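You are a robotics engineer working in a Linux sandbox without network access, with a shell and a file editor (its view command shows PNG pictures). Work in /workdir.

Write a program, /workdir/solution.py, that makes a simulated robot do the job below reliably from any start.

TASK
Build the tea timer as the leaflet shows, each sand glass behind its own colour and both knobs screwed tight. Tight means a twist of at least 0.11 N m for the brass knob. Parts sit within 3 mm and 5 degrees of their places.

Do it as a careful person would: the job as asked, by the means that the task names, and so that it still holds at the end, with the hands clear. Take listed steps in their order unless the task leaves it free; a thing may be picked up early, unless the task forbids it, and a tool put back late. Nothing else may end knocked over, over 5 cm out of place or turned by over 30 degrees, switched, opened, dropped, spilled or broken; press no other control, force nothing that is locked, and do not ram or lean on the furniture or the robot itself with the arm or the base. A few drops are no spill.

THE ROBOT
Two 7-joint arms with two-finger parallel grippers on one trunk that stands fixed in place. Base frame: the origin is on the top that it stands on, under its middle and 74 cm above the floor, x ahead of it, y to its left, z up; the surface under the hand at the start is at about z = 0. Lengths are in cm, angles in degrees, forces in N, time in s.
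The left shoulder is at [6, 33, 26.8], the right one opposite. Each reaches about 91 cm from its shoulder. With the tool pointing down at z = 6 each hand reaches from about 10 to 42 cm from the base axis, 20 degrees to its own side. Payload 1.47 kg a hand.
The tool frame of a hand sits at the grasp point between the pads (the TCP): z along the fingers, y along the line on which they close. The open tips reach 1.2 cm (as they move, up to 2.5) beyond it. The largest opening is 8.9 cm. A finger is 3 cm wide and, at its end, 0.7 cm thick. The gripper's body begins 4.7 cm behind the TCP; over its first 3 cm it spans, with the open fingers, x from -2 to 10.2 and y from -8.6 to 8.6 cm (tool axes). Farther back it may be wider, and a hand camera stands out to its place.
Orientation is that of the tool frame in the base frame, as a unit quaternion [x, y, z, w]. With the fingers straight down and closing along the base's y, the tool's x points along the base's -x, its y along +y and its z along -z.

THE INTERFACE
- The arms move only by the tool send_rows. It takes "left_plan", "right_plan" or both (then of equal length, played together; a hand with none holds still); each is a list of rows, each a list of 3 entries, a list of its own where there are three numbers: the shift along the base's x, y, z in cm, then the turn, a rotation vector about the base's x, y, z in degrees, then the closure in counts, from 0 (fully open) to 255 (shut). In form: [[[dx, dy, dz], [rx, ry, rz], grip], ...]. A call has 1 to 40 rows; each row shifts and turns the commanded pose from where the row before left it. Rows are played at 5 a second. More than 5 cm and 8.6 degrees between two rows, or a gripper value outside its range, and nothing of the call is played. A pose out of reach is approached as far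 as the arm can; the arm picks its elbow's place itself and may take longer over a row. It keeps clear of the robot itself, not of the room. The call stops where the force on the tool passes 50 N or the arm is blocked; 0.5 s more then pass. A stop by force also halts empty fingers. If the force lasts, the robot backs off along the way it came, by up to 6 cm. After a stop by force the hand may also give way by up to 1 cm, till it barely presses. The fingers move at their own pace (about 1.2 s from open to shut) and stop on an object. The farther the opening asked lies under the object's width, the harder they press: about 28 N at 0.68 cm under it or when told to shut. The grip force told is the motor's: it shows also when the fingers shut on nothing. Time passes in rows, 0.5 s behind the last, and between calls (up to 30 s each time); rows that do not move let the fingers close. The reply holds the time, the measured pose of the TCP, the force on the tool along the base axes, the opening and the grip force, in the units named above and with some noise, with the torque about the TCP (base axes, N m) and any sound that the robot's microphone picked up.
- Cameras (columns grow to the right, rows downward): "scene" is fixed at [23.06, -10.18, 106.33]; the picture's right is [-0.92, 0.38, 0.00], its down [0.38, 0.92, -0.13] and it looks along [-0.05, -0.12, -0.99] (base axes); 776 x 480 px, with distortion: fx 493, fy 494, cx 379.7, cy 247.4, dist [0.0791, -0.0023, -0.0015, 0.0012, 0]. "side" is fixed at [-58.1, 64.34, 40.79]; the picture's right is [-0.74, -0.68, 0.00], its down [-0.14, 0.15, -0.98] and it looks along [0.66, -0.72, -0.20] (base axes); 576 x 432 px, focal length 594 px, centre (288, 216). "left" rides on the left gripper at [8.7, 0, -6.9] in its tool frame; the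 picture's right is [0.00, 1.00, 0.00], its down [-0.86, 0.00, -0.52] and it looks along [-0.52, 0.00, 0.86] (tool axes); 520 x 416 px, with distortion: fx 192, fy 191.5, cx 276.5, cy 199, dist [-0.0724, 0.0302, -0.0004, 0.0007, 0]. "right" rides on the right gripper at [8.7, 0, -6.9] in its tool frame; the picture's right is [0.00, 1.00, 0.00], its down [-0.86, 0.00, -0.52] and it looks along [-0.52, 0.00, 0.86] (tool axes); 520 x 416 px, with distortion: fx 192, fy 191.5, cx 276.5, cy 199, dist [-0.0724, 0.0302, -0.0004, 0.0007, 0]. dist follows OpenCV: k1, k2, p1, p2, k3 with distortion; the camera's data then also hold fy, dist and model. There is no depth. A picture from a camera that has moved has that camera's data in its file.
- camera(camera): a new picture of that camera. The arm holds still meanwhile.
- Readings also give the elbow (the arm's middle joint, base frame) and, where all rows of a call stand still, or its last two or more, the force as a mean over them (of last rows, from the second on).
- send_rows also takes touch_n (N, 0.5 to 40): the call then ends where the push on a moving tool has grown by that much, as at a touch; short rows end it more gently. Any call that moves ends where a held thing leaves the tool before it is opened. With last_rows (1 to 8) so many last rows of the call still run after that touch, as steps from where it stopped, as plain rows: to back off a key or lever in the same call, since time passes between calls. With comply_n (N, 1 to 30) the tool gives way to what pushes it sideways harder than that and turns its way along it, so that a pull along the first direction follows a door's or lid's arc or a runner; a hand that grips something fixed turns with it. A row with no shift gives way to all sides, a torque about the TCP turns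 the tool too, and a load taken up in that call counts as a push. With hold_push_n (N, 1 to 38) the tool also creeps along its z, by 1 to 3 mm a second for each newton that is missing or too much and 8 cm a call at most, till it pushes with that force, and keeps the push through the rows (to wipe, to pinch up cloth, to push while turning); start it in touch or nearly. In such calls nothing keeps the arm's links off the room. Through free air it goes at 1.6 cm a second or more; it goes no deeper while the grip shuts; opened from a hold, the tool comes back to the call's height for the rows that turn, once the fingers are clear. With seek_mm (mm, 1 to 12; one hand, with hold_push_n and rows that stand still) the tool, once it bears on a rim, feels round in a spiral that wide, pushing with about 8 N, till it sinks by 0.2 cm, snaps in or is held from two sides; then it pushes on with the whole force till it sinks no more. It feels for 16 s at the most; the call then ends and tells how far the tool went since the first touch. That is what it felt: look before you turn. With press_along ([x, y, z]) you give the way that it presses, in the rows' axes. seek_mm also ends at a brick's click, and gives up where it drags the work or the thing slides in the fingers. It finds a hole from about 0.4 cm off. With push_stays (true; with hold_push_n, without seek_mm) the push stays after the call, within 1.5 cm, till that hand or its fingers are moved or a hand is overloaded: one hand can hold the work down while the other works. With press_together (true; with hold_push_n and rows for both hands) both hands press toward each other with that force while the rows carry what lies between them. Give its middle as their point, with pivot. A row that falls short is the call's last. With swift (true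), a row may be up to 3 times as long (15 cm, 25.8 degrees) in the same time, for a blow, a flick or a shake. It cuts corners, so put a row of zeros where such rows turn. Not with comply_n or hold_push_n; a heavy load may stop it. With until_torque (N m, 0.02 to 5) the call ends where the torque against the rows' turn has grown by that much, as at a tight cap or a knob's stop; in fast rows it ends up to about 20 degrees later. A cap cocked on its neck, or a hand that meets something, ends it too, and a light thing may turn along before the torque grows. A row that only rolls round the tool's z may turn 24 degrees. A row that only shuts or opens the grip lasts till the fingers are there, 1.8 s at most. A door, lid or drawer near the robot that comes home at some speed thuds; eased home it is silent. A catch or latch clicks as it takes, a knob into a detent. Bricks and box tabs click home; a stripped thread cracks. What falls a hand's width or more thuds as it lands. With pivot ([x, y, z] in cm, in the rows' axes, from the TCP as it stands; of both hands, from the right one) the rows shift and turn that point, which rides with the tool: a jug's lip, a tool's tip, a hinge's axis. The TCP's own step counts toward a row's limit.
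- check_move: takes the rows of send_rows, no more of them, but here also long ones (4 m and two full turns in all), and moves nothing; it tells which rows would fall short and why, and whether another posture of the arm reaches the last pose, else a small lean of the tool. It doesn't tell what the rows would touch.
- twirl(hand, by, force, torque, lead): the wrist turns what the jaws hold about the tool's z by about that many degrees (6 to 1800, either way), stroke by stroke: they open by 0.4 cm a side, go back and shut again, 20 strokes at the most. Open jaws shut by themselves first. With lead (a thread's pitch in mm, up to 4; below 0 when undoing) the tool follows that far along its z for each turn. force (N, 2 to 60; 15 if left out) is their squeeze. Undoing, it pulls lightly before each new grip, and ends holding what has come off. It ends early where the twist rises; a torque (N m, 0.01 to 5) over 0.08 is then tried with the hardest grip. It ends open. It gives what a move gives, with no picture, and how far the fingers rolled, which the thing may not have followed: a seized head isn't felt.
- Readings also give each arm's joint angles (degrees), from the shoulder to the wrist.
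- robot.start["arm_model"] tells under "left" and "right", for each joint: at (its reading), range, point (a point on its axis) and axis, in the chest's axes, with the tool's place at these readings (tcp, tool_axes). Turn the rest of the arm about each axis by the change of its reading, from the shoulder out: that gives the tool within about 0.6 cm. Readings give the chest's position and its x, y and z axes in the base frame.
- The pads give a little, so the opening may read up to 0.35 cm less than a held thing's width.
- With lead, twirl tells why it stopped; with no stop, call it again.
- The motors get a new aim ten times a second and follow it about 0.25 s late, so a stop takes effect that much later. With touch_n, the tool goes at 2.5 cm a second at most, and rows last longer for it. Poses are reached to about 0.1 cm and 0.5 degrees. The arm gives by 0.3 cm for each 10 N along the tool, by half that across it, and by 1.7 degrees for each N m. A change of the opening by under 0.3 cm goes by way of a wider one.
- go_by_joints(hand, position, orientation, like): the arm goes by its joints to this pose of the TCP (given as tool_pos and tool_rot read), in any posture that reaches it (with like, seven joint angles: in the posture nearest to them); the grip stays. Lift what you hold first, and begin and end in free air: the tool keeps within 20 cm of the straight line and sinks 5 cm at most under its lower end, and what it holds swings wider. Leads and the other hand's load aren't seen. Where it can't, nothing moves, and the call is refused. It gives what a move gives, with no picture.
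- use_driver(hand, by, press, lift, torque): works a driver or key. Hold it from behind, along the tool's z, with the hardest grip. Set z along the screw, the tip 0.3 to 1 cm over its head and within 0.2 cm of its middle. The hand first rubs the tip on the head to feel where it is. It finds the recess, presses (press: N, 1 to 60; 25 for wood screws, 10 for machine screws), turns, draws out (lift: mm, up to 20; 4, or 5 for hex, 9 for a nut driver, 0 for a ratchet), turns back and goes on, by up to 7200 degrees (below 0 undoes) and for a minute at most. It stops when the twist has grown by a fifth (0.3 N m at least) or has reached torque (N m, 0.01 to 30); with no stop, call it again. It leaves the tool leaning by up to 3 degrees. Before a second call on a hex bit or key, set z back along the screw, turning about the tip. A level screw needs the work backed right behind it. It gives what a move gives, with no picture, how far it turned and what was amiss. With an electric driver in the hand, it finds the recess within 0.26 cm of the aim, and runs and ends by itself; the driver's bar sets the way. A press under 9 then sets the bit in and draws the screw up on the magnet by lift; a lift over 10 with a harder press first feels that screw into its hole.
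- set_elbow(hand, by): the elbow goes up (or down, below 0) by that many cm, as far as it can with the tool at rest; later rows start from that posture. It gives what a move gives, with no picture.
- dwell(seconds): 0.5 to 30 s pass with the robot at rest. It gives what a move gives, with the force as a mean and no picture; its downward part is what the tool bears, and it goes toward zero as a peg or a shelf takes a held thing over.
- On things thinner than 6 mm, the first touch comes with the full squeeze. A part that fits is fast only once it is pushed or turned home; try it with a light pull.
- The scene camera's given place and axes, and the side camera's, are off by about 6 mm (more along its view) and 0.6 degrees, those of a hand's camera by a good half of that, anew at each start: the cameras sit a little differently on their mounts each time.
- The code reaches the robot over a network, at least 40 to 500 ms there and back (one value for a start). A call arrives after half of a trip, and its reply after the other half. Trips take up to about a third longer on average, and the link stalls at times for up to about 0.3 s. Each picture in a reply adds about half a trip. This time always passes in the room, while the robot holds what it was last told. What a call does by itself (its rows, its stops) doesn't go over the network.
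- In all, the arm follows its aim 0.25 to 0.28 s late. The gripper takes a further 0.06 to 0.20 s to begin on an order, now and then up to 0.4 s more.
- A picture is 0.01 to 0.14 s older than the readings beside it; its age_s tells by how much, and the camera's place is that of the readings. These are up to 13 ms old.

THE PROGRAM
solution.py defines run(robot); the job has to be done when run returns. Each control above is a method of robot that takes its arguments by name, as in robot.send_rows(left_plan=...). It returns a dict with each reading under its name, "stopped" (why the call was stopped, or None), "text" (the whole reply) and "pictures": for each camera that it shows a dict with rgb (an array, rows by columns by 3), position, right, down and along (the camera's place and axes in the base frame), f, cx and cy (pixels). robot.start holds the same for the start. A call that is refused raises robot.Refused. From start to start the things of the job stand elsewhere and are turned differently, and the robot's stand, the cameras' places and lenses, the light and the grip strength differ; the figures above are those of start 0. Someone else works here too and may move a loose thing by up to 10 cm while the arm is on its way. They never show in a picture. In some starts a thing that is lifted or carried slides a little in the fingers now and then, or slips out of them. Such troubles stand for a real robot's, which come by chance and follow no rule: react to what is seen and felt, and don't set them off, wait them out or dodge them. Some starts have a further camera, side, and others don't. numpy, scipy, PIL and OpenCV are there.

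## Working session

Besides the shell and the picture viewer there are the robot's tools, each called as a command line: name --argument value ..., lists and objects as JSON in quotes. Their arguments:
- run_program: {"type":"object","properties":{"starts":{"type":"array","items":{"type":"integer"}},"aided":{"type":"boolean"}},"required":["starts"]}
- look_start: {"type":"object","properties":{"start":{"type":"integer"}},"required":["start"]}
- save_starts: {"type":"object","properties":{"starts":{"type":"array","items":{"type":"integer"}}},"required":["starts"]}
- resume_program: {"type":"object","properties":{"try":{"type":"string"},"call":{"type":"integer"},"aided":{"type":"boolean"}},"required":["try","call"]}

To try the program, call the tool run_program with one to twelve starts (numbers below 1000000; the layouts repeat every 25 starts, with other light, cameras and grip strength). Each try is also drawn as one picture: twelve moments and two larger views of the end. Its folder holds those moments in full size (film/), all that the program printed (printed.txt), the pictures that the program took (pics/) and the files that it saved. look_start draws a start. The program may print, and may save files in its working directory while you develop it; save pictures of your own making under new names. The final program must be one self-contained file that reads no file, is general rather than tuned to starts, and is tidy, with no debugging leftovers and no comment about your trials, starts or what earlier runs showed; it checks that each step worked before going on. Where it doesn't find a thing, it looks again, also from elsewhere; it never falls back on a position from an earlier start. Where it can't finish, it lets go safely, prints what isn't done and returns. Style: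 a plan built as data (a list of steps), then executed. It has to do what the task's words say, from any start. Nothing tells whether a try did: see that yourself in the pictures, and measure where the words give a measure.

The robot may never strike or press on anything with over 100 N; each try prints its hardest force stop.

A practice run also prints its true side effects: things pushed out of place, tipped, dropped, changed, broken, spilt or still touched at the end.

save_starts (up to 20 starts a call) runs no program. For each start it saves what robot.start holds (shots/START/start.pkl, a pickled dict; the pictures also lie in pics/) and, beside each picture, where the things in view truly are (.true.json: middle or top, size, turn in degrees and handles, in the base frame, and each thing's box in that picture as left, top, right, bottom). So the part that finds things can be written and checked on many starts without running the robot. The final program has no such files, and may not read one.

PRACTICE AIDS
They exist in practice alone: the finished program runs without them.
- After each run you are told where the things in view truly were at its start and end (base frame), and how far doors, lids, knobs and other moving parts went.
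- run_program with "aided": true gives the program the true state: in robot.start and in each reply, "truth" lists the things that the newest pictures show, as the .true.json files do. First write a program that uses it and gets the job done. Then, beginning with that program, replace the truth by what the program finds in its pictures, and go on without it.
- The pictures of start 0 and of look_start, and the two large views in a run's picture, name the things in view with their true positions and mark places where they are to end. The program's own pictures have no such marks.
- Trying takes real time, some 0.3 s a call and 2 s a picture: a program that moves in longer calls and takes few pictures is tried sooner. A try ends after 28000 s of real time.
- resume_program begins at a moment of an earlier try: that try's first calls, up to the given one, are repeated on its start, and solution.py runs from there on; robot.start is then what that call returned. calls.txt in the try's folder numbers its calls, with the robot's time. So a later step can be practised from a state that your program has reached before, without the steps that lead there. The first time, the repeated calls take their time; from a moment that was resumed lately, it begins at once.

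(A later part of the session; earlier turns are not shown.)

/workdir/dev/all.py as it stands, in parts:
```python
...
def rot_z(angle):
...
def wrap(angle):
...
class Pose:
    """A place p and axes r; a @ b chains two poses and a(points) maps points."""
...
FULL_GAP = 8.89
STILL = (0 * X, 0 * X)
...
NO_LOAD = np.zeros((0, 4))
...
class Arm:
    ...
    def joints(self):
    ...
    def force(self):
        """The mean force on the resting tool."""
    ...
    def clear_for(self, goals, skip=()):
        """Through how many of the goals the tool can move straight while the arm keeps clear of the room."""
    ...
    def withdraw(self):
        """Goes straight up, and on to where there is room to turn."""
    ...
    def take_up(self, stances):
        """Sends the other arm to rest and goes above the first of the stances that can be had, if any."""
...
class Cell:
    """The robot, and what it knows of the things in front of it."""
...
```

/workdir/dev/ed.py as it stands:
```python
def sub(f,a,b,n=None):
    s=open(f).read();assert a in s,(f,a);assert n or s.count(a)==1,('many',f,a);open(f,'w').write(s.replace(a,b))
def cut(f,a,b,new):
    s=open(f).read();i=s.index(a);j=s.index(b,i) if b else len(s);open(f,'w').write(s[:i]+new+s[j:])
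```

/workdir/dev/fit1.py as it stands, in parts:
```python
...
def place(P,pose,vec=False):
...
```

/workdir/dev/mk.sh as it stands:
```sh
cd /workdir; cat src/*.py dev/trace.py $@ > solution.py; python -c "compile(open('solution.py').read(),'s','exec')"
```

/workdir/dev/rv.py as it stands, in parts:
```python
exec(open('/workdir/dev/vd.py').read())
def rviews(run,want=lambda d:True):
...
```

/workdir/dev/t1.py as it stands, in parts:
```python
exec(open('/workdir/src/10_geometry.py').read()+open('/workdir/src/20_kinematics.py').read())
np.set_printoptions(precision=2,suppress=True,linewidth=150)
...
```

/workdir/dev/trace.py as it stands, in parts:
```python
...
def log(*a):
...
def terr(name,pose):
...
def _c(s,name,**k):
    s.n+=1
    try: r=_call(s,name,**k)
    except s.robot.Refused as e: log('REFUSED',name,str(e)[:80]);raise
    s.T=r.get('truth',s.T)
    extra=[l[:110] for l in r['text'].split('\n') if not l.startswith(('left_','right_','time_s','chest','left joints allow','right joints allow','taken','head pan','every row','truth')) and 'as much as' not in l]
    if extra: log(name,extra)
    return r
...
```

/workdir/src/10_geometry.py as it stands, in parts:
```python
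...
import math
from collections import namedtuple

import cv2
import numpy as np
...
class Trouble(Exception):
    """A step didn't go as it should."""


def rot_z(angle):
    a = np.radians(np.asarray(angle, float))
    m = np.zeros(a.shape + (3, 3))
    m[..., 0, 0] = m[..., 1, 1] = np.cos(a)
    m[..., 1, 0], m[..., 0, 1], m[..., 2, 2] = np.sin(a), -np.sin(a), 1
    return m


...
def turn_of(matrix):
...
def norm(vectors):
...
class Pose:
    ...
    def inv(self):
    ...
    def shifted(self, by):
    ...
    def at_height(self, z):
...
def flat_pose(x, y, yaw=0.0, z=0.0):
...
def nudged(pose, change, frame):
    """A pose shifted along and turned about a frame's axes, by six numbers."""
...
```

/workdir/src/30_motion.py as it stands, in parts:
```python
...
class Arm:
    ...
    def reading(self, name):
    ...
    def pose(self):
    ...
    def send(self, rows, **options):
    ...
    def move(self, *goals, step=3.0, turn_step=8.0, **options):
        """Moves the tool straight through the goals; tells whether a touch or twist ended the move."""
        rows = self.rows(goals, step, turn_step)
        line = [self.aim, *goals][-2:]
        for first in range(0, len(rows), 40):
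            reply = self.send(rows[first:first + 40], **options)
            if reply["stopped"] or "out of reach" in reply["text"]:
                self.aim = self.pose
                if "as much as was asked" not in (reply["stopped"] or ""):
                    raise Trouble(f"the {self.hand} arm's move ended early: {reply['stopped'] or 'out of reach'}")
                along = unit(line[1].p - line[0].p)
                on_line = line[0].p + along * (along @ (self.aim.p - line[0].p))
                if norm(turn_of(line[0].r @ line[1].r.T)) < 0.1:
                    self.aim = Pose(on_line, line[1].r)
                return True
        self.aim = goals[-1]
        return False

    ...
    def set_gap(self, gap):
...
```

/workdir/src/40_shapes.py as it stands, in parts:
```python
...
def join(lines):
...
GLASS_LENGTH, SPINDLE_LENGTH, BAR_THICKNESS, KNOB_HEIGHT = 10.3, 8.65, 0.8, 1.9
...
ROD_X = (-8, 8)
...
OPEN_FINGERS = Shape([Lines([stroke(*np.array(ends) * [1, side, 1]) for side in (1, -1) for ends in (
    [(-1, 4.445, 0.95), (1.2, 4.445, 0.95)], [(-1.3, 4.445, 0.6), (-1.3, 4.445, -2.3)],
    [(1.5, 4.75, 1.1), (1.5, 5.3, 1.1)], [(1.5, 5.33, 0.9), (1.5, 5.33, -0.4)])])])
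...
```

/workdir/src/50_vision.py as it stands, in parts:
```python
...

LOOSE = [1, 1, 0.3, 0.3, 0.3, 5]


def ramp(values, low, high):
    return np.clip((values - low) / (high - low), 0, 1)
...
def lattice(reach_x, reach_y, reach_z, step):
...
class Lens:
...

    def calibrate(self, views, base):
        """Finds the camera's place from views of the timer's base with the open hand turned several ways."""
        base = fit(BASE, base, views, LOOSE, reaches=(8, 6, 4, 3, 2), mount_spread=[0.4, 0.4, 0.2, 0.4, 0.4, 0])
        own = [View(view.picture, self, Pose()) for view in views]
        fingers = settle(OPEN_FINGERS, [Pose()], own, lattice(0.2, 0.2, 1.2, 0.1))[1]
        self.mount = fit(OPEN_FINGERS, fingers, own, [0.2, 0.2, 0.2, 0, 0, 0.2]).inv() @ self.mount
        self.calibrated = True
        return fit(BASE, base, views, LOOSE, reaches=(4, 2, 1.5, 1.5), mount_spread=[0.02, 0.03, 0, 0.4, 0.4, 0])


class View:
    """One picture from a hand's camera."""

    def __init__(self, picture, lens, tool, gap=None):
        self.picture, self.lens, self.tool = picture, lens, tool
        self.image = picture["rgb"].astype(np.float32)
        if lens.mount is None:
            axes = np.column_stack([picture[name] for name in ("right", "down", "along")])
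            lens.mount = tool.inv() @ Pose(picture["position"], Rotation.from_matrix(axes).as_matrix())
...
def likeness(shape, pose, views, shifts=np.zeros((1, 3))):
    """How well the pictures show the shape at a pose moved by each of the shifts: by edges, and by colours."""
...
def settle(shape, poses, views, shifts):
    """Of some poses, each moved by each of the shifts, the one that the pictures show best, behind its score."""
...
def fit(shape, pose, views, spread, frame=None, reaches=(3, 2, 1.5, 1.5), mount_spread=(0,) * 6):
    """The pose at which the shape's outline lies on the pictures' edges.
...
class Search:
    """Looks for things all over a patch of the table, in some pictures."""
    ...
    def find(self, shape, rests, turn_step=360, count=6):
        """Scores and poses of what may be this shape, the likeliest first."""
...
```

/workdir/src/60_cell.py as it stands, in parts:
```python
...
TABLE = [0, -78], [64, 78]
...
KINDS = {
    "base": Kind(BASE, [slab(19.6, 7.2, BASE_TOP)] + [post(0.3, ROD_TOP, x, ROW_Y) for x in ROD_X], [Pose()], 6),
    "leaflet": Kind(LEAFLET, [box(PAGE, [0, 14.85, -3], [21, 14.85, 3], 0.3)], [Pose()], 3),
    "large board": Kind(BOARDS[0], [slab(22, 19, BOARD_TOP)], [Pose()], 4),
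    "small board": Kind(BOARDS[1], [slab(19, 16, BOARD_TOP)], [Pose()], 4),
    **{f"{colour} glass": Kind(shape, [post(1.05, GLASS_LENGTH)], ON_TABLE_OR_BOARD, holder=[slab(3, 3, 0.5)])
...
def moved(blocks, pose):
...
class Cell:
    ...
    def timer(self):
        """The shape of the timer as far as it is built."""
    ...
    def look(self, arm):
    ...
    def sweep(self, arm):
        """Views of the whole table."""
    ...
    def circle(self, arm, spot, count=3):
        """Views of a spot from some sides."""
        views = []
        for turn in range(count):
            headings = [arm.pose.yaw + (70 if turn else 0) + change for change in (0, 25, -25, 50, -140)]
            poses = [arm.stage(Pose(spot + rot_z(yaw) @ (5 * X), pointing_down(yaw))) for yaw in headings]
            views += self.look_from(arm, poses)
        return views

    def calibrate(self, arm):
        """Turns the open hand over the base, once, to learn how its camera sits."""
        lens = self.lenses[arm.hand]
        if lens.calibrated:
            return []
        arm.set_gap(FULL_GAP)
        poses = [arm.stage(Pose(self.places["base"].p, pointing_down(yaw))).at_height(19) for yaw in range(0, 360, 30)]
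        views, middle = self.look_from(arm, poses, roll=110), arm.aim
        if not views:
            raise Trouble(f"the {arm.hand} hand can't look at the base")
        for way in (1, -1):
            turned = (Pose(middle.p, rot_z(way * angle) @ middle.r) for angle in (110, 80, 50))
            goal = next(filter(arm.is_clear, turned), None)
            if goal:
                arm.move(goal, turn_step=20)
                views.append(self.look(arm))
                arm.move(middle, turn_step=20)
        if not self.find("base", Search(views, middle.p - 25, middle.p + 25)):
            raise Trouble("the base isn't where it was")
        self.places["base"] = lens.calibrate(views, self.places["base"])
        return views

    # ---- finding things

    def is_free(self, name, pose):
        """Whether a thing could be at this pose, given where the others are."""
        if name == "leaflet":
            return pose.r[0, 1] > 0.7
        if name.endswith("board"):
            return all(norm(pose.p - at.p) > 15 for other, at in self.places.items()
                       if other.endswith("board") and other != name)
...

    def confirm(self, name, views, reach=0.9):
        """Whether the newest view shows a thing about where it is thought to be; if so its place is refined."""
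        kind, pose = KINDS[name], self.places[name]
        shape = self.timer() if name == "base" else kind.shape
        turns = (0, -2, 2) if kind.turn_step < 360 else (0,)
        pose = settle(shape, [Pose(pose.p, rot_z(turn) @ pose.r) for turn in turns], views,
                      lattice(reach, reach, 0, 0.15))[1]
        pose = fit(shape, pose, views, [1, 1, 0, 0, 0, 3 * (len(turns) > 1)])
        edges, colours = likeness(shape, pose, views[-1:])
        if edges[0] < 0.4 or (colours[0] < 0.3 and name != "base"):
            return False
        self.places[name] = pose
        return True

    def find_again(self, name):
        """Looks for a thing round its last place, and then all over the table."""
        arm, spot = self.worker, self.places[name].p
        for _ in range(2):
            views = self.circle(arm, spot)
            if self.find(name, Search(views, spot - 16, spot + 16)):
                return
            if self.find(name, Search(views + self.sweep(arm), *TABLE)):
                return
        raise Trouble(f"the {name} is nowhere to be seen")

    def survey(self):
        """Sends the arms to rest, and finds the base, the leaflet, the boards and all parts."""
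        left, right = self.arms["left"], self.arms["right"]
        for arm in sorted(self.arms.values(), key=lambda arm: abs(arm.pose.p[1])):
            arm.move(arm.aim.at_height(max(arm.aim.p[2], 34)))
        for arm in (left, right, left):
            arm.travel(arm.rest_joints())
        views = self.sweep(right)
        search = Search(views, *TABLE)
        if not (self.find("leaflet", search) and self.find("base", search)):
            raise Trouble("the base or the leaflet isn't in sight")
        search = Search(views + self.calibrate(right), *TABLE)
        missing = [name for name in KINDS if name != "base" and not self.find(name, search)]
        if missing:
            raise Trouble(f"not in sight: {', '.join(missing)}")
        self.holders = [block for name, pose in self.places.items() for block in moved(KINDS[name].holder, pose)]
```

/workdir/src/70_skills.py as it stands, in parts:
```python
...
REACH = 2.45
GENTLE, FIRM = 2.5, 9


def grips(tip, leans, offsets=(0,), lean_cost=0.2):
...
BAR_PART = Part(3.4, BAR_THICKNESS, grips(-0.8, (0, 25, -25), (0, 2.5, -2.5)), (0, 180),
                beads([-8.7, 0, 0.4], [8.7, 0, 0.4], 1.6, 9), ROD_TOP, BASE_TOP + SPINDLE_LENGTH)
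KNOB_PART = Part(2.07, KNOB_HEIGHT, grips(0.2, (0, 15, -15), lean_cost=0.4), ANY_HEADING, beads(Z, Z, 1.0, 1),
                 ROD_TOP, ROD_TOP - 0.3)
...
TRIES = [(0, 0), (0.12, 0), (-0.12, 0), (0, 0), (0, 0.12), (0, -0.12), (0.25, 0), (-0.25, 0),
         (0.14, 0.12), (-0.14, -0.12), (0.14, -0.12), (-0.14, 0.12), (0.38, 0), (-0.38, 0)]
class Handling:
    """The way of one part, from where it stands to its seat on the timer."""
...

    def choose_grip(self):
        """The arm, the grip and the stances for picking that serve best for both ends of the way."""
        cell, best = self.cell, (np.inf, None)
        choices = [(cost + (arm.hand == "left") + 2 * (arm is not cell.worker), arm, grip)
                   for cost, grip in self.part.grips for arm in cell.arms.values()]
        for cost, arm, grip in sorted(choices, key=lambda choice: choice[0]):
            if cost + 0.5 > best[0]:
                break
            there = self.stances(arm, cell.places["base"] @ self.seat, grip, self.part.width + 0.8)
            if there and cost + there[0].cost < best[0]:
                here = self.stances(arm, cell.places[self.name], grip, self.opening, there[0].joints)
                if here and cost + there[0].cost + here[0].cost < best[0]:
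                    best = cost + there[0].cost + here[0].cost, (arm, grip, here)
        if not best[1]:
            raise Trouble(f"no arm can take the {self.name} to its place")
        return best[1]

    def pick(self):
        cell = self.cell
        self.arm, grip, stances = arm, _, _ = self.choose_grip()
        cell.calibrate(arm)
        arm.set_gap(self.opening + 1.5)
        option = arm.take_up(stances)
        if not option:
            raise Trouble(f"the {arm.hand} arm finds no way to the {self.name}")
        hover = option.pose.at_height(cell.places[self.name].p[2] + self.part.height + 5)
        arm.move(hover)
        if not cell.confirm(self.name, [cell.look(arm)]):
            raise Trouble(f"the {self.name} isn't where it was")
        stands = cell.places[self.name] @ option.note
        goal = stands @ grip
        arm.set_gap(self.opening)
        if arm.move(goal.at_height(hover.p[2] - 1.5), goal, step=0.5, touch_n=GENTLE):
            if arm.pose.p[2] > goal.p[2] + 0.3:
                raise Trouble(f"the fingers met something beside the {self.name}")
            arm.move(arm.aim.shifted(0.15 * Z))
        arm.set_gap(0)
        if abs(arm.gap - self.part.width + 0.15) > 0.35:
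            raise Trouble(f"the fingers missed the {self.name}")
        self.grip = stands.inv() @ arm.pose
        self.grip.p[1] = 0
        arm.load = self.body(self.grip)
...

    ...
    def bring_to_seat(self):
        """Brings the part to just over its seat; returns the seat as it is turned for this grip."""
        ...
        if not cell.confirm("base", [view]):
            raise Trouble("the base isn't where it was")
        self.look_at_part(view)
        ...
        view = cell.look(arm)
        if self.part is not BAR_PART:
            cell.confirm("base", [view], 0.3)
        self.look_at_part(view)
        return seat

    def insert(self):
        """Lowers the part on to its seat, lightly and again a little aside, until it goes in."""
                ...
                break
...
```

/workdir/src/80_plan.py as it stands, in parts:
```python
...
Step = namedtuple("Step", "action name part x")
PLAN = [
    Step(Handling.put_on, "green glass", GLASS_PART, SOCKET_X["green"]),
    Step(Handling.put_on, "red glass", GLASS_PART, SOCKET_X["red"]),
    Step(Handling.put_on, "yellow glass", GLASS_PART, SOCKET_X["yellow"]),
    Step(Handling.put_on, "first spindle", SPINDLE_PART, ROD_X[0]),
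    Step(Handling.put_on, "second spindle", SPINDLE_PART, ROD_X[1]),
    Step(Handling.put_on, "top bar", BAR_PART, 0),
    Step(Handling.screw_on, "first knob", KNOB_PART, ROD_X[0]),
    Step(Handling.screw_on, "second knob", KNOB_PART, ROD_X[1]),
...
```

```bash
cd /workdir && cut -c1-170 runs/022_start20/log.txt | head -120
```

```text
40 51s ===== green glass right lean 0 [0.  0.  9.8] 1.56 [ 73.  -7.  -9. 113.  -1.  74.  50.] cpu 2
51 77s confirm green glass True [0.75 1.  ] d [ 0.1  -0.04] 0.0 T-est [-0.05 -0.07 -0.05] tilt 0
63 92s confirm base True [0.77 0.93] d [-0.02  0.05] 0.1 T-est [0.   0.01 0.03] tilt 0 yaw -0.7
63 92s green glass in hand 0.81 0.84 [-0.01  0.    0.07] [-0.01  0.26  0.  ] T-est [-0.07 -0.01  0.03] tilt 0
66 95s confirm base True [0.78 0.76] d [ 0.05 -0.05] -0.0 T-est [-0.05  0.06  0.03] tilt 0 yaw -0.7
66 95s green glass in hand 0.78 0.79 [ 0.02 -0.    0.07] [-0.01  0.12  0.  ] T-est [-0.01  0.01  0.03] tilt 0
68 100s green glass tap 0 0 True -0.82 T-est [-0.02 -0.03 -0.03] tilt 0
69 101s green glass seated -0.02 T-est [-0.05  0.04 -0.03] tilt 0
71 104s ===== red glass right lean 0 [0.  0.  9.8] 0.17 [55.  7.  2. 96. -0. 76. 42.] cpu 2
81 115s confirm red glass True [0.71 1.  ] d [ 0.13 -0.04] 0.0 T-est [-0.04  0.04 -0.05] tilt 0
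93 131s confirm base True [0.64 0.81] d [-0.08  0.04] -0.2 T-est [0.03 0.01 0.03] tilt 0 yaw -0.5
93 131s red glass in hand 0.81 0.82 [-0.03 -0.01  0.05] [-0.04  0.44  0.01] T-est [ 0.01 -0.03  0.02] tilt 0
96 134s confirm base True [0.66 0.78] d [ 0.05 -0.04] 0.1 T-est [-0.02  0.06  0.03] tilt 0 yaw -0.7
96 134s red glass in hand 0.81 0.82 [-0.02 -0.01  0.05] [-0.05  0.4   0.01] T-est [-0.05  0.04 -0.06] tilt 0
98 138s red glass tap 0 0 True -0.83 T-est [-0.08  0.03 -0.02] tilt 0
99 140s red glass seated -0.02 T-est [-0.02 -0.01 -0.03] tilt 0
101 142s ===== yellow glass right lean 0 [0.  0.  9.8] 0.20 [67. 14. -1. 87.  0. 79. 66.] cpu 1
111 153s confirm yellow glass True [0.73 1.  ] d [ 0.16 -0.04] 0.0 T-est [ 0.01 -0.05 -0.05] tilt 0
123 169s confirm base True [0.57 0.7 ] d [-0.03  0.07] -0.1 T-est [ 0.   -0.02  0.03] tilt 0 yaw -0.5
123 169s yellow glass in hand 0.79 0.82 [-0.07  0.03  0.08] [ 0.06  0.58 -0.  ] T-est [-0.01  0.03  0.03] tilt 0
126 172s confirm base True [0.5 0.5] d [ 0.02 -0.05] 0.1 T-est [-0.01  0.04  0.03] tilt 0 yaw -0.7
126 172s yellow glass in hand 0.72 0.78 [-0.04  0.03  0.1 ] [ 0.06  0.5  -0.01] T-est [-0.07  0.02 -0.03] tilt 0
128 176s yellow glass tap 0 0 True -0.15 T-est [ 0.    0.07 -0.  ] tilt 0
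130 179s yellow glass tap 0.12 0 True -0.12 T-est [ 0.01  0.07 -0.03] tilt 0
132 182s yellow glass tap -0.12 0 True -0.03 T-est [ 0.02  0.01 -0.02] tilt 0
134 186s yellow glass tap 0 0 True -0.11 T-est [-0.06  0.05 -0.04] tilt 0
136 189s yellow glass tap 0 0.12 True -0.05 T-est [ 0.    0.01 -0.  ] tilt 0
138 194s yellow glass tap 0 -0.12 True -0.82 T-est [-0.01  0.07 -0.03] tilt 0
139 195s yellow glass seated -0.02 T-est [-0.02  0.04 -0.03] tilt 0
141 198s ===== first spindle right lean 0 [0.   0.   8.45] 0.10 [  8. -33.  -3. 135.  -2.  78.  66.] cpu 2
151 209s confirm first spindle True [0.71 0.87] d [-0.03  0.01] 0.0 T-est [-0.03  0.02 -0.03] tilt 0
163 224s confirm base True [0.72 0.87] d [0.03 0.  ] -0.2 T-est [-0.04  0.03  0.03] tilt 0 yaw -0.5
163 224s first spindle in hand 0.73 0.77 [0.01 0.01 0.02] [-0.04 -0.1   0.  ] T-est [ 0.01 -0.02  0.06] tilt 0
166 226s confirm base True [0.74 0.83] d [ 0.02 -0.04] -0.0 T-est [-0.06  0.07  0.03] tilt 0 yaw -0.4
166 226s first spindle in hand 0.77 0.79 [0.01 0.   0.02] [-0.04 -0.07  0.  ] T-est [-0.03  0.02  0.01] tilt 0
168 232s first spindle tap 0 0 True -0.97 T-est [ 0.01 -0.04  0.04] tilt 0
169 237s first spindle seated 0.00 T-est [-0.04 -0.01 -0.03] tilt 0
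171 240s ===== second spindle right lean 0 [0.   0.   8.45] 0.23 [-10. -30.  -5. 133.  -3.  77.  31.] cpu 2
181 253s confirm second spindle True [0.67 0.99] d [-0.02  0.02] 0.0 T-est [-0.04  0.02 -0.03] tilt 0
193 268s confirm base True [0.62 0.52] d [-0.1   0.12] 0.1 T-est [ 0.03 -0.05  0.03] tilt 0 yaw -0.5
193 268s second spindle in hand 0.69 0.69 [-0.01  0.01  0.04] [-0.01  0.17 -0.  ] T-est [-0.01  0.06  0.05] tilt 0
196 271s confirm base True [0.62 0.47] d [ 0.01 -0.01] 0.0 T-est [ 0.02 -0.04  0.03] tilt 0 yaw -0.6
196 271s second spindle in hand 0.66 0.70 [-0.02  0.02  0.04] [ 0.    0.26 -0.  ] T-est [-0.09 -0.02  0.07] tilt 0
198 276s second spindle tap 0 0 False -1.17 T-est [-0.02  0.    0.05] tilt 0
199 282s second spindle seated -0.03 T-est [-0.1  -0.01  0.01] tilt 0
201 285s ===== top bar right lean 25 [1.04 0.   2.05] 2.27 [-76. -43.  29. 136.  34. 105.  35.] cpu 1
211 298s confirm top bar True [0.84 0.96] d [-0.    0.04] -0.0 T-est [-0.01  0.07  0.  ] tilt 0
225 315s confirm base True [0.58 0.59] d [ 0.01 -0.13] 0.2 T-est [0.02 0.09 0.03] tilt 0 yaw -0.8
225 315s top bar in hand 0.84 0.84 [-0.03  0.01  0.01] [ 0.    0.36 -0.01] T-est [-0.02  0.1  -0.06] tilt 0
228 318s top bar in hand 0.86 0.86 [-0.03  0.01  0.01] [-0.    0.36  0.06] T-est [-0.01  0.05  0.04] tilt 0
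230 323s top bar tap 0 0 False -1.15 T-est [-0.02  0.05 -0.05] tilt 0
231 325s top bar seated 0.02 T-est [-0.03  0.07  0.03] tilt 0
233 327s ===== first knob right lean 0 [0.   0.   2.65] 3.68 [ -8. -43.   2. 141.   1.  82. 114.] cpu 3
243 340s confirm first knob True [0.73 1.  ] d [-0.09  0.14] 0.0 T-est [-0.03  0.    0.05] tilt 0
255 355s confirm base True [0.76 0.73] d [ 0.09 -0.02] -0.3 T-est [-0.07  0.12  0.03] tilt 0 yaw -0.5
255 355s first knob in hand 0.94 0.94 [0.   0.   0.05] [ 0. -0.  0.] T-est [0.   0.06 0.03] tilt 1
258 358s confirm base True [0.71 0.73] d [-0.   -0.03] 0.0 T-est [-0.07  0.14  0.03] tilt 0 yaw -0.5
258 358s first knob in hand 0.63 0.63 [0.02 0.   0.05] [ 0. -0.  0.] T-est [-0.02 -0.03 -0.02] tilt 0
260 362s first knob tap 0 0 True -0.34 T-est [-0.03  0.01 -0.01] tilt 0
260 362s first knob stroke -32 184 T-est [-0.03  0.01 -0.01] tilt 0
261 364s first knob stroke 0 False [ 0.5 -0.7  0.6] [-0.05  0.   -0.01] 24.1 T-est [-0.01  0.01 -0.  ] tilt 0
265 377s first knob stroke 1 False [-2.2  1.1 -0.8] [0.   0.   0.03] 9.0 T-est [-0.03 -0.05 -0.07] tilt 0
269 390s first knob stroke 2 False [-2.8  0.   2.2] [0.02 0.08 0.03] 9.3 T-est [ 0.02 -0.06 -0.03] tilt 0
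273 402s first knob stroke 3 False [-3.4  0.7  3. ] [-0.01  0.06  0.03] 8.7 T-est [-0.05 -0.05 -0.15] tilt 0
277 416s first knob stroke 4 False [-2.9  1.6  0.3] [ 0.02  0.02 -0.01] 8.6 T-est [ 0.05  0.04 -0.16] tilt 0
281 429s first knob stroke 5 False [0.9 2.8 1.1] [0.02 0.   0.02] 9.0 T-est [-0.04 -0.07 -0.23] tilt 0
285 443s first knob stroke 6 False [-2.7  1.   2.3] [0.02 0.05 0.01] 8.3 T-est [-0.06 -0.07 -0.25] tilt 0
289 456s first knob stroke 7 False [1.1 1.8 1.5] [0.04 0.01 0.  ] 9.2 T-est [-0.04 -0.09 -0.38] tilt 0
293 469s first knob stroke 8 False [-3.   2.4  0.4] [ 0.05  0.06 -0.01] 9.4 T-est [-0.02 -0.04 -0.36] tilt 0
297 482s first knob stroke 9 False [-1.   0.9 -0.1] [ 0.04  0.01 -0.02] 9.2 T-est [ 0.05  0.01 -0.44] tilt 0
301 496s first knob stroke 10 False [-1.6  4.3  0.5] [0.08 0.03 0.05] 9.2 T-est [ 0.04  0.01 -0.47] tilt 0
305 510s first knob stroke 11 False [ 0.1  3.3 -0.2] [ 0.   -0.07 -0.01] 9.2 T-est [ 0.03  0.02 -0.59] tilt 0
309 524s first knob stroke 12 False [-1.8  0.7 -0.1] [ 0.01 -0.01  0.02] 11.0 T-est [-0.01  0.16 -0.52] tilt 0
313 534s send_rows ['stopped in row 5 (right hand): the torque grew by the amount asked; the commanded pose is now the measured one']
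313 534s EXC Traceback (most recent call last):
  File "solution.py", line 1387, in run
    try: _run(robot)
         ~~~~^^^^^^^
  File "solution.py", line 1337, in run
    step.action(Handling(cell, step.name, step.part, step.x))
    ~~~~~~~~~~~^^^^^^^^^^^^^^^^^^^^^^^^^^^^^^^^^^^^^^^^^^^^^^
  File "solution.py", line 1305, in screw_on
    stopped = arm.move(*arc(at, low, 0.12), until_torque=0.1)
  File "solution.py", line 344, in move
    raise Trouble(f"the {self.hand} arm's move ended early: {reply['stopped'] or 'out of reach'}")
<run_path>.Trouble: the right arm's move ended early: stopped in row 5 (right hand): the torque grew by the amount asked; the commanded pose is now the measured one

313 534s end
```

```bash
cd /workdir && python - <<'E'
import sys;sys.path.insert(0,'/workdir/dev')
from ed import *
sub('/workdir/src/30_motion.py','''if "as much as was asked" not in (reply["stopped"] or ""):''','''if "asked" not in (reply["stopped"] or ""):''')
E
cat > dev/exp12.py <<'E'
def _run(robot):
    c=Cell(robot);a=c.arms['right'];a.closure=206
    def st(tag):
        m=np.mean([(a.send([STILL]),a.reading('moment'))[1] for _ in range(2)],0)
        T={t['name']+str(t['centre'][2]>10):t for t in c.T}
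        log(tag,'yaw %.1f'%a.pose.yaw,'M',m[2],a.reading('contact_force'),a.gap,a.reading('grip_force'),T['brass knobTrue']['yaw'],T['timer baseFalse']['yaw'],T['timer baseFalse']['centre'][:2])
    log(robot.start['right_moment'],[t for t in c.T if 'knob' in t['name']][0])
    st('stop')
    def turn(d,**k): return a.move(Pose(a.aim.p,rot_z(-d)@a.aim.r),**k)
    for i in range(3): turn(4,turn_step=2);st('light')
    for gap in (1.6,1.5,0):
        a.set_gap(2.8);turn(-30);st('open');a.set_gap(gap);st('grip')
        r=turn(20,turn_step=.5,until_torque=.15);log(r,a.reading('moment'));st('until')
    for i in range(6): turn(1);st('more')
E
sh dev/mk.sh dev/exp12.py; tail -3 runs/022_start20/calls.txt | cut -c1-150
```

```text
311 530.6 s send_rows
312 531.6 s send_rows
313 533.6 s send_rows
```

resume_program --try "022_start20" --call 313 --aided true

```text
start 20: the program ran to its end; ended at 613 s after 59 calls; force stops 0; side effects: timer knob0 is still touched; picture: runs/023_start20/film.png
truly, at the start (base frame, cm): timer base middle [22.9, -13.0, 6.3], turned -65.0 degrees; green sand glass middle [25.5, 6.6, 6.0], turned 166.0 degrees; red sand glass middle [34.6, 10.1, 6.0], turned 166.0 degrees; yellow sand glass middle [28.2, 17.3, 6.0], turned 166.0 degrees; top bar middle [25.0, -36.5, 2.5], turned -90.0 degrees; spindle middle [37.0, -30.5, 5.2], turned -180.0 degrees; spindle middle [37.0, -42.5, 5.2], turned -180.0 degrees; brass knob middle [32.4, -35.0, 1.9], turned 86.0 degrees; brass knob middle [34.4, -48.7, 1.0], turned 114.0 degrees; tea timer leaflet middle [52.4, -21.7, 13.3], turned -90.0 degrees; sand glass board middle [30.2, 11.1, 0.9], turned -104.0 degrees; spindle board middle [31.0, -36.5, 1.5], turned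 -90.0 degrees
truly, at the end (base frame, cm): timer base middle [22.9, -13.0, 6.3], turned -64.0 degrees; green sand glass middle [21.7, -9.1, 6.5], turned 148.0 degrees; red sand glass middle [23.4, -12.8, 6.5], turned 118.0 degrees; yellow sand glass middle [25.1, -16.4, 6.5], turned 118.0 degrees; top bar middle [23.4, -12.8, 11.2], turned -64.0 degrees; spindle middle [19.9, -5.6, 6.5], turned -150.0 degrees; spindle middle [26.8, -19.8, 6.5], turned -175.0 degrees; brass knob middle [19.9, -5.7, 12.6], turned 115.0 degrees; brass knob middle [34.4, -48.7, 1.0], turned 114.0 degrees; sand glass board middle [30.2, 11.1, 0.9], turned -104.0 degrees; spindle board middle [31.0, -36.5, 1.5], turned -90.0 degrees; tea timer leaflet middle [52.4, -21.7, 13.3], turned -90.0 degrees
```

```bash
cd /workdir && cut -c1-330 runs/023_*/log.txt | head -60
```

```text
0 534s [0.05, 0.0, 0.02] {'name': 'brass knob', 'centre': [20.0, -5.6, 12.6], 'size': [2.1, 2.1, 1.9], 'yaw': 123.0, 'tilt': 0, 'foot_top_z': [11.6, 13.5]}
2 535s stop yaw 42.7 M 0.03 [ 0.  -0.1  0.7] 2.08 11.7 123.00 -64.00 [22.9, -13.0]
5 538s light yaw 38.9 M 0.06 [-1.1 -0.5  0.6] 2.08 11.7 123.00 -64.00 [22.9, -13.0]
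8 541s light yaw 34.6 M 0.04 [-1.8  2.1  0.1] 2.08 12.3 122.00 -64.00 [22.9, -13.0]
11 544s light yaw 30.6 M 0.03 [ 0.7  2.8 -0.5] 2.08 12.2 122.00 -64.00 [22.9, -13.0]
15 548s open yaw 60.7 M 0.01 [-0.2  1.  -0.2] 2.77 0.1 122.00 -64.00 [22.9, -13.0]
18 551s grip yaw 60.5 M -0.01 [ 2.5 -2.1 -0.5] 2.08 12.9 122.00 -64.00 [22.9, -13.0]
19 563s False [0.02 0.01 0.09]
21 565s until yaw 40.9 M 0.04 [ 0.5 -0.2 -0.5] 2.08 14.0 120.00 -64.00 [22.9, -13.0]
25 570s open yaw 70.6 M 0.02 [ 0.   0.5 -0.4] 2.80 0.1 120.00 -64.00 [22.9, -13.0]
28 574s grip yaw 70.6 M 0.01 [ 0.1 -0.4  0.6] 2.07 18.6 120.00 -64.00 [22.9, -13.0]
29 583s False [0.02 0.01 0.03]
31 585s until yaw 50.6 M 0.04 [-0.9 -0.3 -0.3] 2.07 13.9 120.00 -64.00 [22.9, -13.0]
35 589s open yaw 80.6 M -0.01 [ 0.1 -0.2 -0.1] 2.77 0.1 120.00 -64.00 [22.9, -13.0]
38 592s grip yaw 80.6 M -0.01 [ 2.7 -1.2 -0.2] 2.08 24.3 120.00 -64.00 [22.9, -13.0]
39 595s send_rows ['stopped in row 8 (right hand): the torque grew by the amount asked; the commanded pose is now the measured one']
39 595s True [0.   0.02 0.02]
41 597s until yaw 77.2 M -0.01 [-0.2  0.9  0.8] 2.08 24.2 117.00 -64.00 [22.9, -13.0]
44 600s more yaw 76.7 M 0.07 [ 0.4  0.  -0.1] 2.08 24.1 117.00 -64.00 [22.9, -13.0]
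47 602s more yaw 75.7 M 0.05 [0.6 0.  0.7] 2.08 24.1 116.00 -64.00 [22.9, -13.0]
50 605s more yaw 74.6 M 0.07 [1.1 2.1 0.1] 2.08 23.8 116.00 -64.00 [22.9, -13.0]
53 608s more yaw 73.7 M 0.08 [0.9 0.  0.6] 2.08 24.6 116.00 -64.00 [22.9, -13.0]
56 610s more yaw 72.8 M 0.03 [ 0.2  0.7 -0.4] 2.08 24.2 116.00 -64.00 [22.9, -13.0]
59 613s more yaw 71.8 M 0.01 [-0.5 -0.3  0.5] 2.08 23.8 115.00 -64.00 [22.9, -13.0]
59 613s end
```

```bash
cd /workdir && python - <<'E'
import sys;sys.path.insert(0,'/workdir/dev')
from ed import *
cut('/workdir/dev/exp12.py',"    for i in range(3): turn(4",None,'''    for tq,sp in ((.06,1),(.1,1),(.13,1),(.16,1),(.16,2),(.2,1),(.2,2),(.2,4),(.25,2),(.3,2),(.4,4),(.6,8)):
        a.set_gap(2.8);turn(wrap(a.aim.yaw-60));a.set_gap(0)
        r=turn(30,turn_step=sp,until_torque=tq);st('%s %s %s %s'%(tq,sp,r,a.reading('moment')[2]))
''')
sub('/workdir/dev/trace.py',"'as much as' not in l","'asked' not in l")
E
sh dev/mk.sh dev/exp12.py
```

```text
(no output)
```

resume_program --try "022_start20" --call 313 --aided true

```text
start 20: the program ran to its end; ended at 655 s after 74 calls; force stops 0; side effects: timer knob0 is still touched; picture: runs/024_start20/film.png
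truly, at the start (base frame, cm): timer base middle [22.9, -13.0, 6.3], turned -65.0 degrees; green sand glass middle [25.5, 6.6, 6.0], turned 166.0 degrees; red sand glass middle [34.6, 10.1, 6.0], turned 166.0 degrees; yellow sand glass middle [28.2, 17.3, 6.0], turned 166.0 degrees; top bar middle [25.0, -36.5, 2.5], turned -90.0 degrees; spindle middle [37.0, -30.5, 5.2], turned -180.0 degrees; spindle middle [37.0, -42.5, 5.2], turned -180.0 degrees; brass knob middle [32.4, -35.0, 1.9], turned 86.0 degrees; brass knob middle [34.4, -48.7, 1.0], turned 114.0 degrees; tea timer leaflet middle [52.4, -21.7, 13.3], turned -90.0 degrees; sand glass board middle [30.2, 11.1, 0.9], turned -104.0 degrees; spindle board middle [31.0, -36.5, 1.5], turned -90.0 degrees
truly, at the end (base frame, cm): timer base middle [23.2, -12.9, 6.3], turned -64.0 degrees; green sand glass middle [22.0, -9.0, 6.5], turned 147.0 degrees; red sand glass middle [23.7, -12.6, 6.5], turned 118.0 degrees; yellow sand glass middle [25.4, -16.2, 6.5], turned 118.0 degrees; top bar middle [23.7, -12.6, 11.2], turned -64.0 degrees; spindle middle [20.2, -5.4, 6.5], turned -150.0 degrees; spindle middle [27.1, -19.7, 6.5], turned -175.0 degrees; brass knob middle [20.2, -5.5, 12.6], turned 110.0 degrees; brass knob middle [34.4, -48.7, 1.0], turned 114.0 degrees; sand glass board middle [30.2, 11.1, 0.9], turned -104.0 degrees; spindle board middle [31.0, -36.5, 1.5], turned -90.0 degrees; tea timer leaflet middle [52.4, -21.7, 13.3], turned -90.0 degrees
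```

```bash
cd /workdir && cut -c1-200 runs/024_*/log.txt | tail -n +2| head -60
```

```text
2 535s stop yaw 42.7 M 0.03 [ 0.  -0.1  0.7] 2.08 11.7 123.00 -64.00 [22.9, -13.0]
8 542s 0.06 1 True -0.06 yaw 58.7 M -0.01 [-0.3  0.7 -0.2] 2.08 23.8 123.00 -64.00 [22.9, -13.0]
14 551s 0.1 1 True -0.06 yaw 54.7 M -0.01 [ 0.3  1.1 -0.3] 2.07 23.5 122.00 -64.00 [22.9, -13.0]
20 561s 0.13 1 True -0.01 yaw 51.3 M 0.01 [-0.3  0.6  1. ] 2.10 23.5 119.00 -64.00 [22.9, -13.0]
26 572s 0.16 1 True -0.01 yaw 46.2 M 0.03 [ 0.3 -0.1 -0.2] 2.07 23.3 116.00 -64.00 [22.9, -13.0]
32 580s 0.16 2 True -0.07 yaw 45.2 M -0.01 [0.7 0.9 1. ] 2.07 23.9 116.00 -64.00 [22.9, -13.0]
38 596s 0.2 1 False 0.14 yaw 30.0 M 0.09 [-0.8 -0.2  0.3] 2.08 23.8 113.00 -64.00 [22.9, -13.0]
44 608s 0.2 2 False 0.1 yaw 30.2 M 0.08 [-3.   1.3 -0.1] 2.09 24.7 112.00 -64.00 [23.0, -13.0]
50 617s 0.2 4 False 0.19 yaw 30.2 M 0.09 [-0.4  0.  -0.2] 2.07 24.4 112.00 -64.00 [23.0, -13.0]
56 627s 0.25 2 False 0.15 yaw 30.2 M 0.08 [0.1 0.1 0.6] 2.08 23.6 111.00 -64.00 [23.0, -12.9]
62 638s 0.3 2 False 0.1 yaw 30.1 M 0.04 [0.  1.1 0.4] 2.08 24.1 110.00 -64.00 [23.1, -12.9]
68 647s 0.4 4 False 0.12 yaw 30.1 M 0.09 [ 0.1 -0.3 -0.7] 2.04 24.0 110.00 -64.00 [23.1, -12.9]
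74 654s 0.6 8 False 0.12 yaw 30.1 M 0.06 [-1.9  0.7 -0.1] 2.03 23.4 110.00 -64.00 [23.2, -12.9]
74 654s end
```

```bash
cd /workdir && python - <<'E'
import sys;sys.path.insert(0,'/workdir/dev')
from ed import *
f='/workdir/src/50_vision.py'
cut(f,'    def calibrate(self, views, base):','class View','''    def find_place(self, views):
        """Finds where the camera sits from how it sees its own open fingers."""
        own = [View(view.picture, self, Pose()) for view in views]
        fingers = settle(OPEN_FINGERS, [Pose()], own, lattice(0.9, 0.9, 1.4, 0.13))[1]
        self.mount = fit(OPEN_FINGERS, fingers, own, [0.2, 0.2, 0.2, 0, 0, 0.2]).inv() @ self.mount

    def find_aim(self, views, shape, pose):
        """Finds how the camera is turned from views of one thing from several headings; returns its pose."""
        pose = fit(shape, pose, views, [1, 1, 0.1, 0.1, 0.1, 5], reaches=(6, 4, 3, 2, 1.5, 1.5),
                   mount_spread=[0.05, 0.06, 0, 0.5, 0.5, 0])
        self.mount = self.mount.shifted(pose.p[2] * Z)
        self.calibrated = bool(likeness(shape, pose.at_height(0), views)[0] > 0.5)
        return pose.at_height(0)


''')
sub(f,'''LOOSE = [1, 1, 0.3, 0.3, 0.3, 5]


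''','')
sub('/workdir/src/10_geometry.py','''    """A step didn't go as it should."""
''','''    """A step didn't go as it should."""


class Missing(Trouble):
    """A thing isn't where it was thought to be."""

    def __init__(self, name):
        super().__init__(f"the {name} isn't where it should be")
        self.name = name
''')
f='/workdir/src/60_cell.py'
cut(f,'        if not self.find("base", Search(views, middle','    # ---- finding','''        lens.find_place(views)
        if not self.find("base", Search(views, middle.p - 25, middle.p + 25)):
            raise Missing("base")
        self.places["base"] = lens.find_aim(views, self.timer(), self.places["base"])
        return views

''')
cut(f,'        views = self.sweep(right)\n',None,'''        views = []
        for arm in (right, left, right):
            seen = self.sweep(arm)
            views += seen
            if seen and not self.lenses[arm.hand].calibrated:
                self.lenses[arm.hand].find_place(seen)
            missing = self.find_all(["leaflet", "base"], views)
            if not missing:
                with suppress(Missing):
                    views += self.calibrate(arm)
                missing = self.find_all([name for name in KINDS if name != "base"], views)
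            if not missing:
                self.holders = [block for name, at in self.places.items() for block in moved(KINDS[name].holder, at)]
                return
        raise Trouble(f"not in sight: {', '.join(missing)}")


''')
sub(f,'''    def confirm(self''','''    def find_all(self, names, views):
        """Looks for things all over the table; returns the names of those that aren't found."""
        search = Search(views, *TABLE)
        return [name for name in names if not self.find(name, search)]

    def confirm(self''')
sub(f,'''            if self.find(name, Search(views + self.sweep(arm), *TABLE)):''','''            if not self.find_all([name], views + self.sweep(arm)):''')
sub('/workdir/src/10_geometry.py','from collections import namedtuple\n','from collections import namedtuple\nfrom contextlib import suppress\n')
f='/workdir/src/70_skills.py'
sub(f,'''raise Trouble(f"the {self.name} isn't where it was")''','raise Missing(self.name)')
sub(f,'''raise Trouble("the base isn't where it was")''','raise Missing("base")')
sub(f,'''        if self.part is not BAR_PART:
            cell.confirm("base", [view], 0.3)
''','''        if self.part is not BAR_PART and not cell.confirm("base", [view], 0.3):
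            raise Missing("base")
''')
cut(f,'    def insert(self):',None,'''    def is_caught(self):
        """Whether the held part is hemmed in to both sides, as a knob is by the end of its rod."""
        arm, rest, along = self.arm, self.arm.aim, self.pose.r[:, 0]
        pushes = []
        for side in (1, -1):
            arm.move(rest.shifted(0.06 * Z + side * 0.2 * along), step=0.1)
            pushes.append(arm.force() @ along)
        arm.move(rest, step=0.1)
        self.note("caught", np.array(pushes))
        return pushes[1] - pushes[0] > 2.5

    def insert(self):
        """Lowers the part on to its seat, lightly and again a little aside, until it goes in."""
        arm, part, seat = self.arm, self.part, self.bring_to_seat()
        for along, across in TRIES:
            goal = self.cell.places["base"] @ seat @ Pose([along, across, 0]) @ self.grip
            meeting = goal.shifted((part.meets - part.seats) * Z)
            arm.move(arm.aim.at_height(meeting.p[2] + 0.6), meeting.shifted(0.6 * Z))
            arm.move(meeting.shifted(-1.2 * Z), step=0.12, touch_n=GENTLE)
            depth = arm.pose.inv()(meeting.p) @ arm.pose.r[2]
            self.note("tap", along, across, "depth", depth, "miss", ((goal @ self.grip.inv()).inv() @ self.pose).p[:2])
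            if depth > 0.1 and self.is_caught() if part is KNOB_PART else depth > 0.5:
                return goal
        raise Trouble(f"the {self.name} doesn't go in")

    def release(self):
        self.arm.set_gap(self.part.width + 0.8)
        self.grip, self.arm.load = None, NO_LOAD

    def check(self, seat):
        """Lifts the hand off, and looks whether the part sits in its place."""
        cell, arm, shape = self.cell, self.arm, KINDS[self.name].shape
        cell.places[self.name], cell.fitted[self.name] = cell.places["base"] @ seat, seat
        arm.move(arm.aim.shifted(3 * Z), step=1)
        arm.move(arm.aim.shifted(5 * Z))
        arm.set_gap(self.opening + 1.5)
        view = cell.look(arm)
        cell.confirm("base", [view])
        pose = cell.places["base"] @ seat
        seen = settle(shape, [pose], [view], lattice(0, 0, 1, 0.1))[1]
        seen = fit(shape, seen, [view], [0.04, 0.04, 0.5, 0.5, 0.5, 0.3])
        self.note("check", np.ravel(likeness(shape, seen, [view])), seen.p - pose.p, terr(self.name, pose))
        if likeness(shape, seen, [view])[0] < 0.4:
            del cell.fitted[self.name]
            raise Missing(self.name)
        return seen.p[2] - pose.p[2]

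    def put_on(self):
        if not self.grip:
            self.pick()
        self.arm.move(self.insert().shifted(-0.4 * Z), step=0.4, touch_n=FIRM)
        self.note("seated", self.pose.p[2] - self.part.seats)
        if self.pose.p[2] > self.part.seats + 0.3:
            raise Trouble(f"the {self.name} doesn't go all the way down")
        self.release()
        self.check(self.seat)

    def stroke_range(self, axis):
        """Poses of the tool round a knob's axis, clockwise, as far both ways as the arm can turn."""
        arm, skip, ways = self.arm, ["base", self.name, *self.cell.fitted], []
        for way in (1, -1):
            poses = [nudged(arm.aim, [0, 0, 0, 0, 0, way * angle], Pose(axis)) for angle in range(8, 210, 8)]
            ways.append(poses[:arm.clear_for(poses, skip)])
        while len(ways[0]) + len(ways[1]) > 26:
            max(ways, key=len).pop()
        self.note("range", len(ways[0]) * 8, len(ways[1]) * 8)
        return ways[0][::-1] + [arm.aim] + ways[1]

    def wind_back(self, stroke):
        now = min(range(len(stroke)), key=lambda i: norm(turn_of(stroke[i].r @ self.arm.aim.r.T)))
        self.arm.move(*stroke[now::-1], turn_step=8.5)

    def turn(self, stroke, torque, step=8.5):
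        """Turns the held knob through a stroke, bearing down a little; tells whether the twist stopped it."""
        return self.arm.move(*(pose.shifted(-0.12 * Z) for pose in stroke[1:]), turn_step=step, until_torque=torque)

    def start_thread(self):
        if not self.grip:
            self.pick()
        self.insert()
        stroke = self.stroke_range(self.pose.p)
        self.wind_back(stroke)
        self.turn(stroke, SNUG)
        self.release()
        self.check(self.seat)

    def tighten(self):
        cell, seat = self.cell, self.seat.at_height(BAR_PART.seats + BAR_THICKNESS)
        if self.name not in cell.fitted:
            self.start_thread()
        arm, grip, stances = self.choose_turning_grip(seat.shifted(0.35 * Z))
        self.arm = arm
        cell.calibrate(arm)
        option = arm.take_up(stances)
        if not option:
            raise Trouble(f"the {arm.hand} arm finds no way to the {self.name}")
        arm.move(option.pose.shifted(5 * Z))
        if not cell.confirm("base", [cell.look(arm)]):
            raise Missing("base")
        knob = cell.places["base"] @ seat.shifted(0.35 * Z) @ option.note
        arm.set_gap(self.opening)
        arm.move((knob @ grip).shifted(3 * Z), knob @ grip, step=1)
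        stroke, snug = self.stroke_range(knob.p), False
        for _ in range(400 // max(len(stroke) - 1, 5)):
            self.wind_back(stroke)
            arm.set_gap(0 if snug else self.part.width - 0.55)
            if arm.gap < self.part.width - 0.4:
                break
            if snug and self.turn(stroke[:7], TIGHT, 2):
                self.release()
                self.wind_back(stroke)
                arm.set_gap(0)
                r = self.turn(stroke[:5], TIGHTEST, 2)
                self.note("tight", _, r, arm.reading("grip_force"))
                self.release()
                if self.check(seat) > 0.3:
                    raise Trouble(f"the {self.name} jams on its thread")
                return
            if snug: self.note("false snug", _)
            snug = not snug and self.turn(stroke, SNUG)
            self.release()
        self.release()
        self.check(self.seat)
        raise Trouble(f"the {self.name} doesn't get tight")

    def choose_turning_grip(self, seat):
        """The arm, the grip and the stances at a knob on its rod that leave the most room to turn."""
        cell, best = self.cell, (np.inf, None)
        for cost, arm, grip in self.choices():
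            if cost + 0.5 > best[0]:
                break
            stances = self.stances(arm, cell.places["base"] @ seat, grip, self.opening)
            yaws = np.array([stance.option.note.yaw for stance in stances])
            rolls = np.array([stance.joints[6] for stance in stances])
            stances = sorted((stance._replace(cost=stance.cost + 0.8 * (9 - np.sum(
                (np.abs(wrap(yaws - yaw)) < 65) & (np.abs(rolls - roll) < 90))))
                for stance, yaw, roll in zip(stances, yaws, rolls)), key=lambda stance: stance.cost)
            if stances and cost + stances[0].cost < best[0]:
                best = cost + stances[0].cost, (arm, grip, stances)
        if not best[1]:
            raise Trouble(f"no arm can turn the {self.name}")
        self.note("turning", best[0], best[1][0].hand, 180 - best[1][1].tilt)
        return best[1]

    def recover(self, trouble):
        """Gets the hand clear after a trouble, and looks for what has gone astray."""
        arm, astray = self.arm, getattr(trouble, "name", None)
        if self.grip and arm.gap < self.part.width - 0.6:
            astray, self.cell.places[self.name] = self.name, flat_pose(*self.pose.p[:2])
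            self.release()
        if not self.grip:
            arm.set_gap(max(arm.gap, self.part.width + 0.8))
        arm.withdraw()
        if not self.grip:
            arm.set_gap(FULL_GAP)
        if astray:
            self.cell.find_again(astray)


''')
sub(f,'''        cell, best = self.cell, (np.inf, None)
        choices = [(cost + (arm.hand == "left") + 2 * (arm is not cell.worker), arm, grip)
                   for cost, grip in self.part.grips for arm in cell.arms.values()]
        for cost, arm, grip in sorted(choices, key=lambda choice: choice[0]):
''','''        cell, best = self.cell, (np.inf, None)
        for cost, arm, grip in self.choices():
''')
sub(f,'''    def choose_grip(self):''','''    def choices(self):
        """Each arm with each grip behind what that costs, cheapest first."""
        return sorted(((cost + (arm.hand == "left") + 2 * (arm is not self.cell.worker), arm, grip)
                       for cost, grip in self.part.grips for arm in self.cell.arms.values()), key=lambda c: c[0])

    def choose_grip(self):''')
sub(f,'GENTLE, FIRM = 2.5, 9\n','GENTLE, FIRM = 2.5, 9\nSNUG, TIGHT, TIGHTEST = 0.07, 0.135, 0.19\n')
sub(f,'depth = arm.pose.inv()(meeting.p) @ arm.pose.r[2]','depth = meeting.p[2] - arm.pose.p[2]')
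f='/workdir/src/80_plan.py'
cut(f,'    Step(Handling.screw_on, "first',None,'''    Step(Handling.tighten, "first knob", KNOB_PART, ROD_X[0]),
    Step(Handling.tighten, "second knob", KNOB_PART, ROD_X[1]),
]
ATTEMPTS = 5


def carry_out(cell, step):
    handling = Handling(cell, step.name, step.part, step.x)
    for attempt in range(1, ATTEMPTS + 1):
        try:
            return step.action(handling)
        except Trouble as trouble:
            log("TROUBLE", trouble)
            if attempt == ATTEMPTS:
                raise
            handling.recover(trouble)


def run(robot):
    cell = Cell(robot)
    cell.survey()
    for step in PLAN:
        carry_out(cell, step)
    cell.worker.withdraw()
''')
E
sh dev/mk.sh
```

```text
(no output)
```

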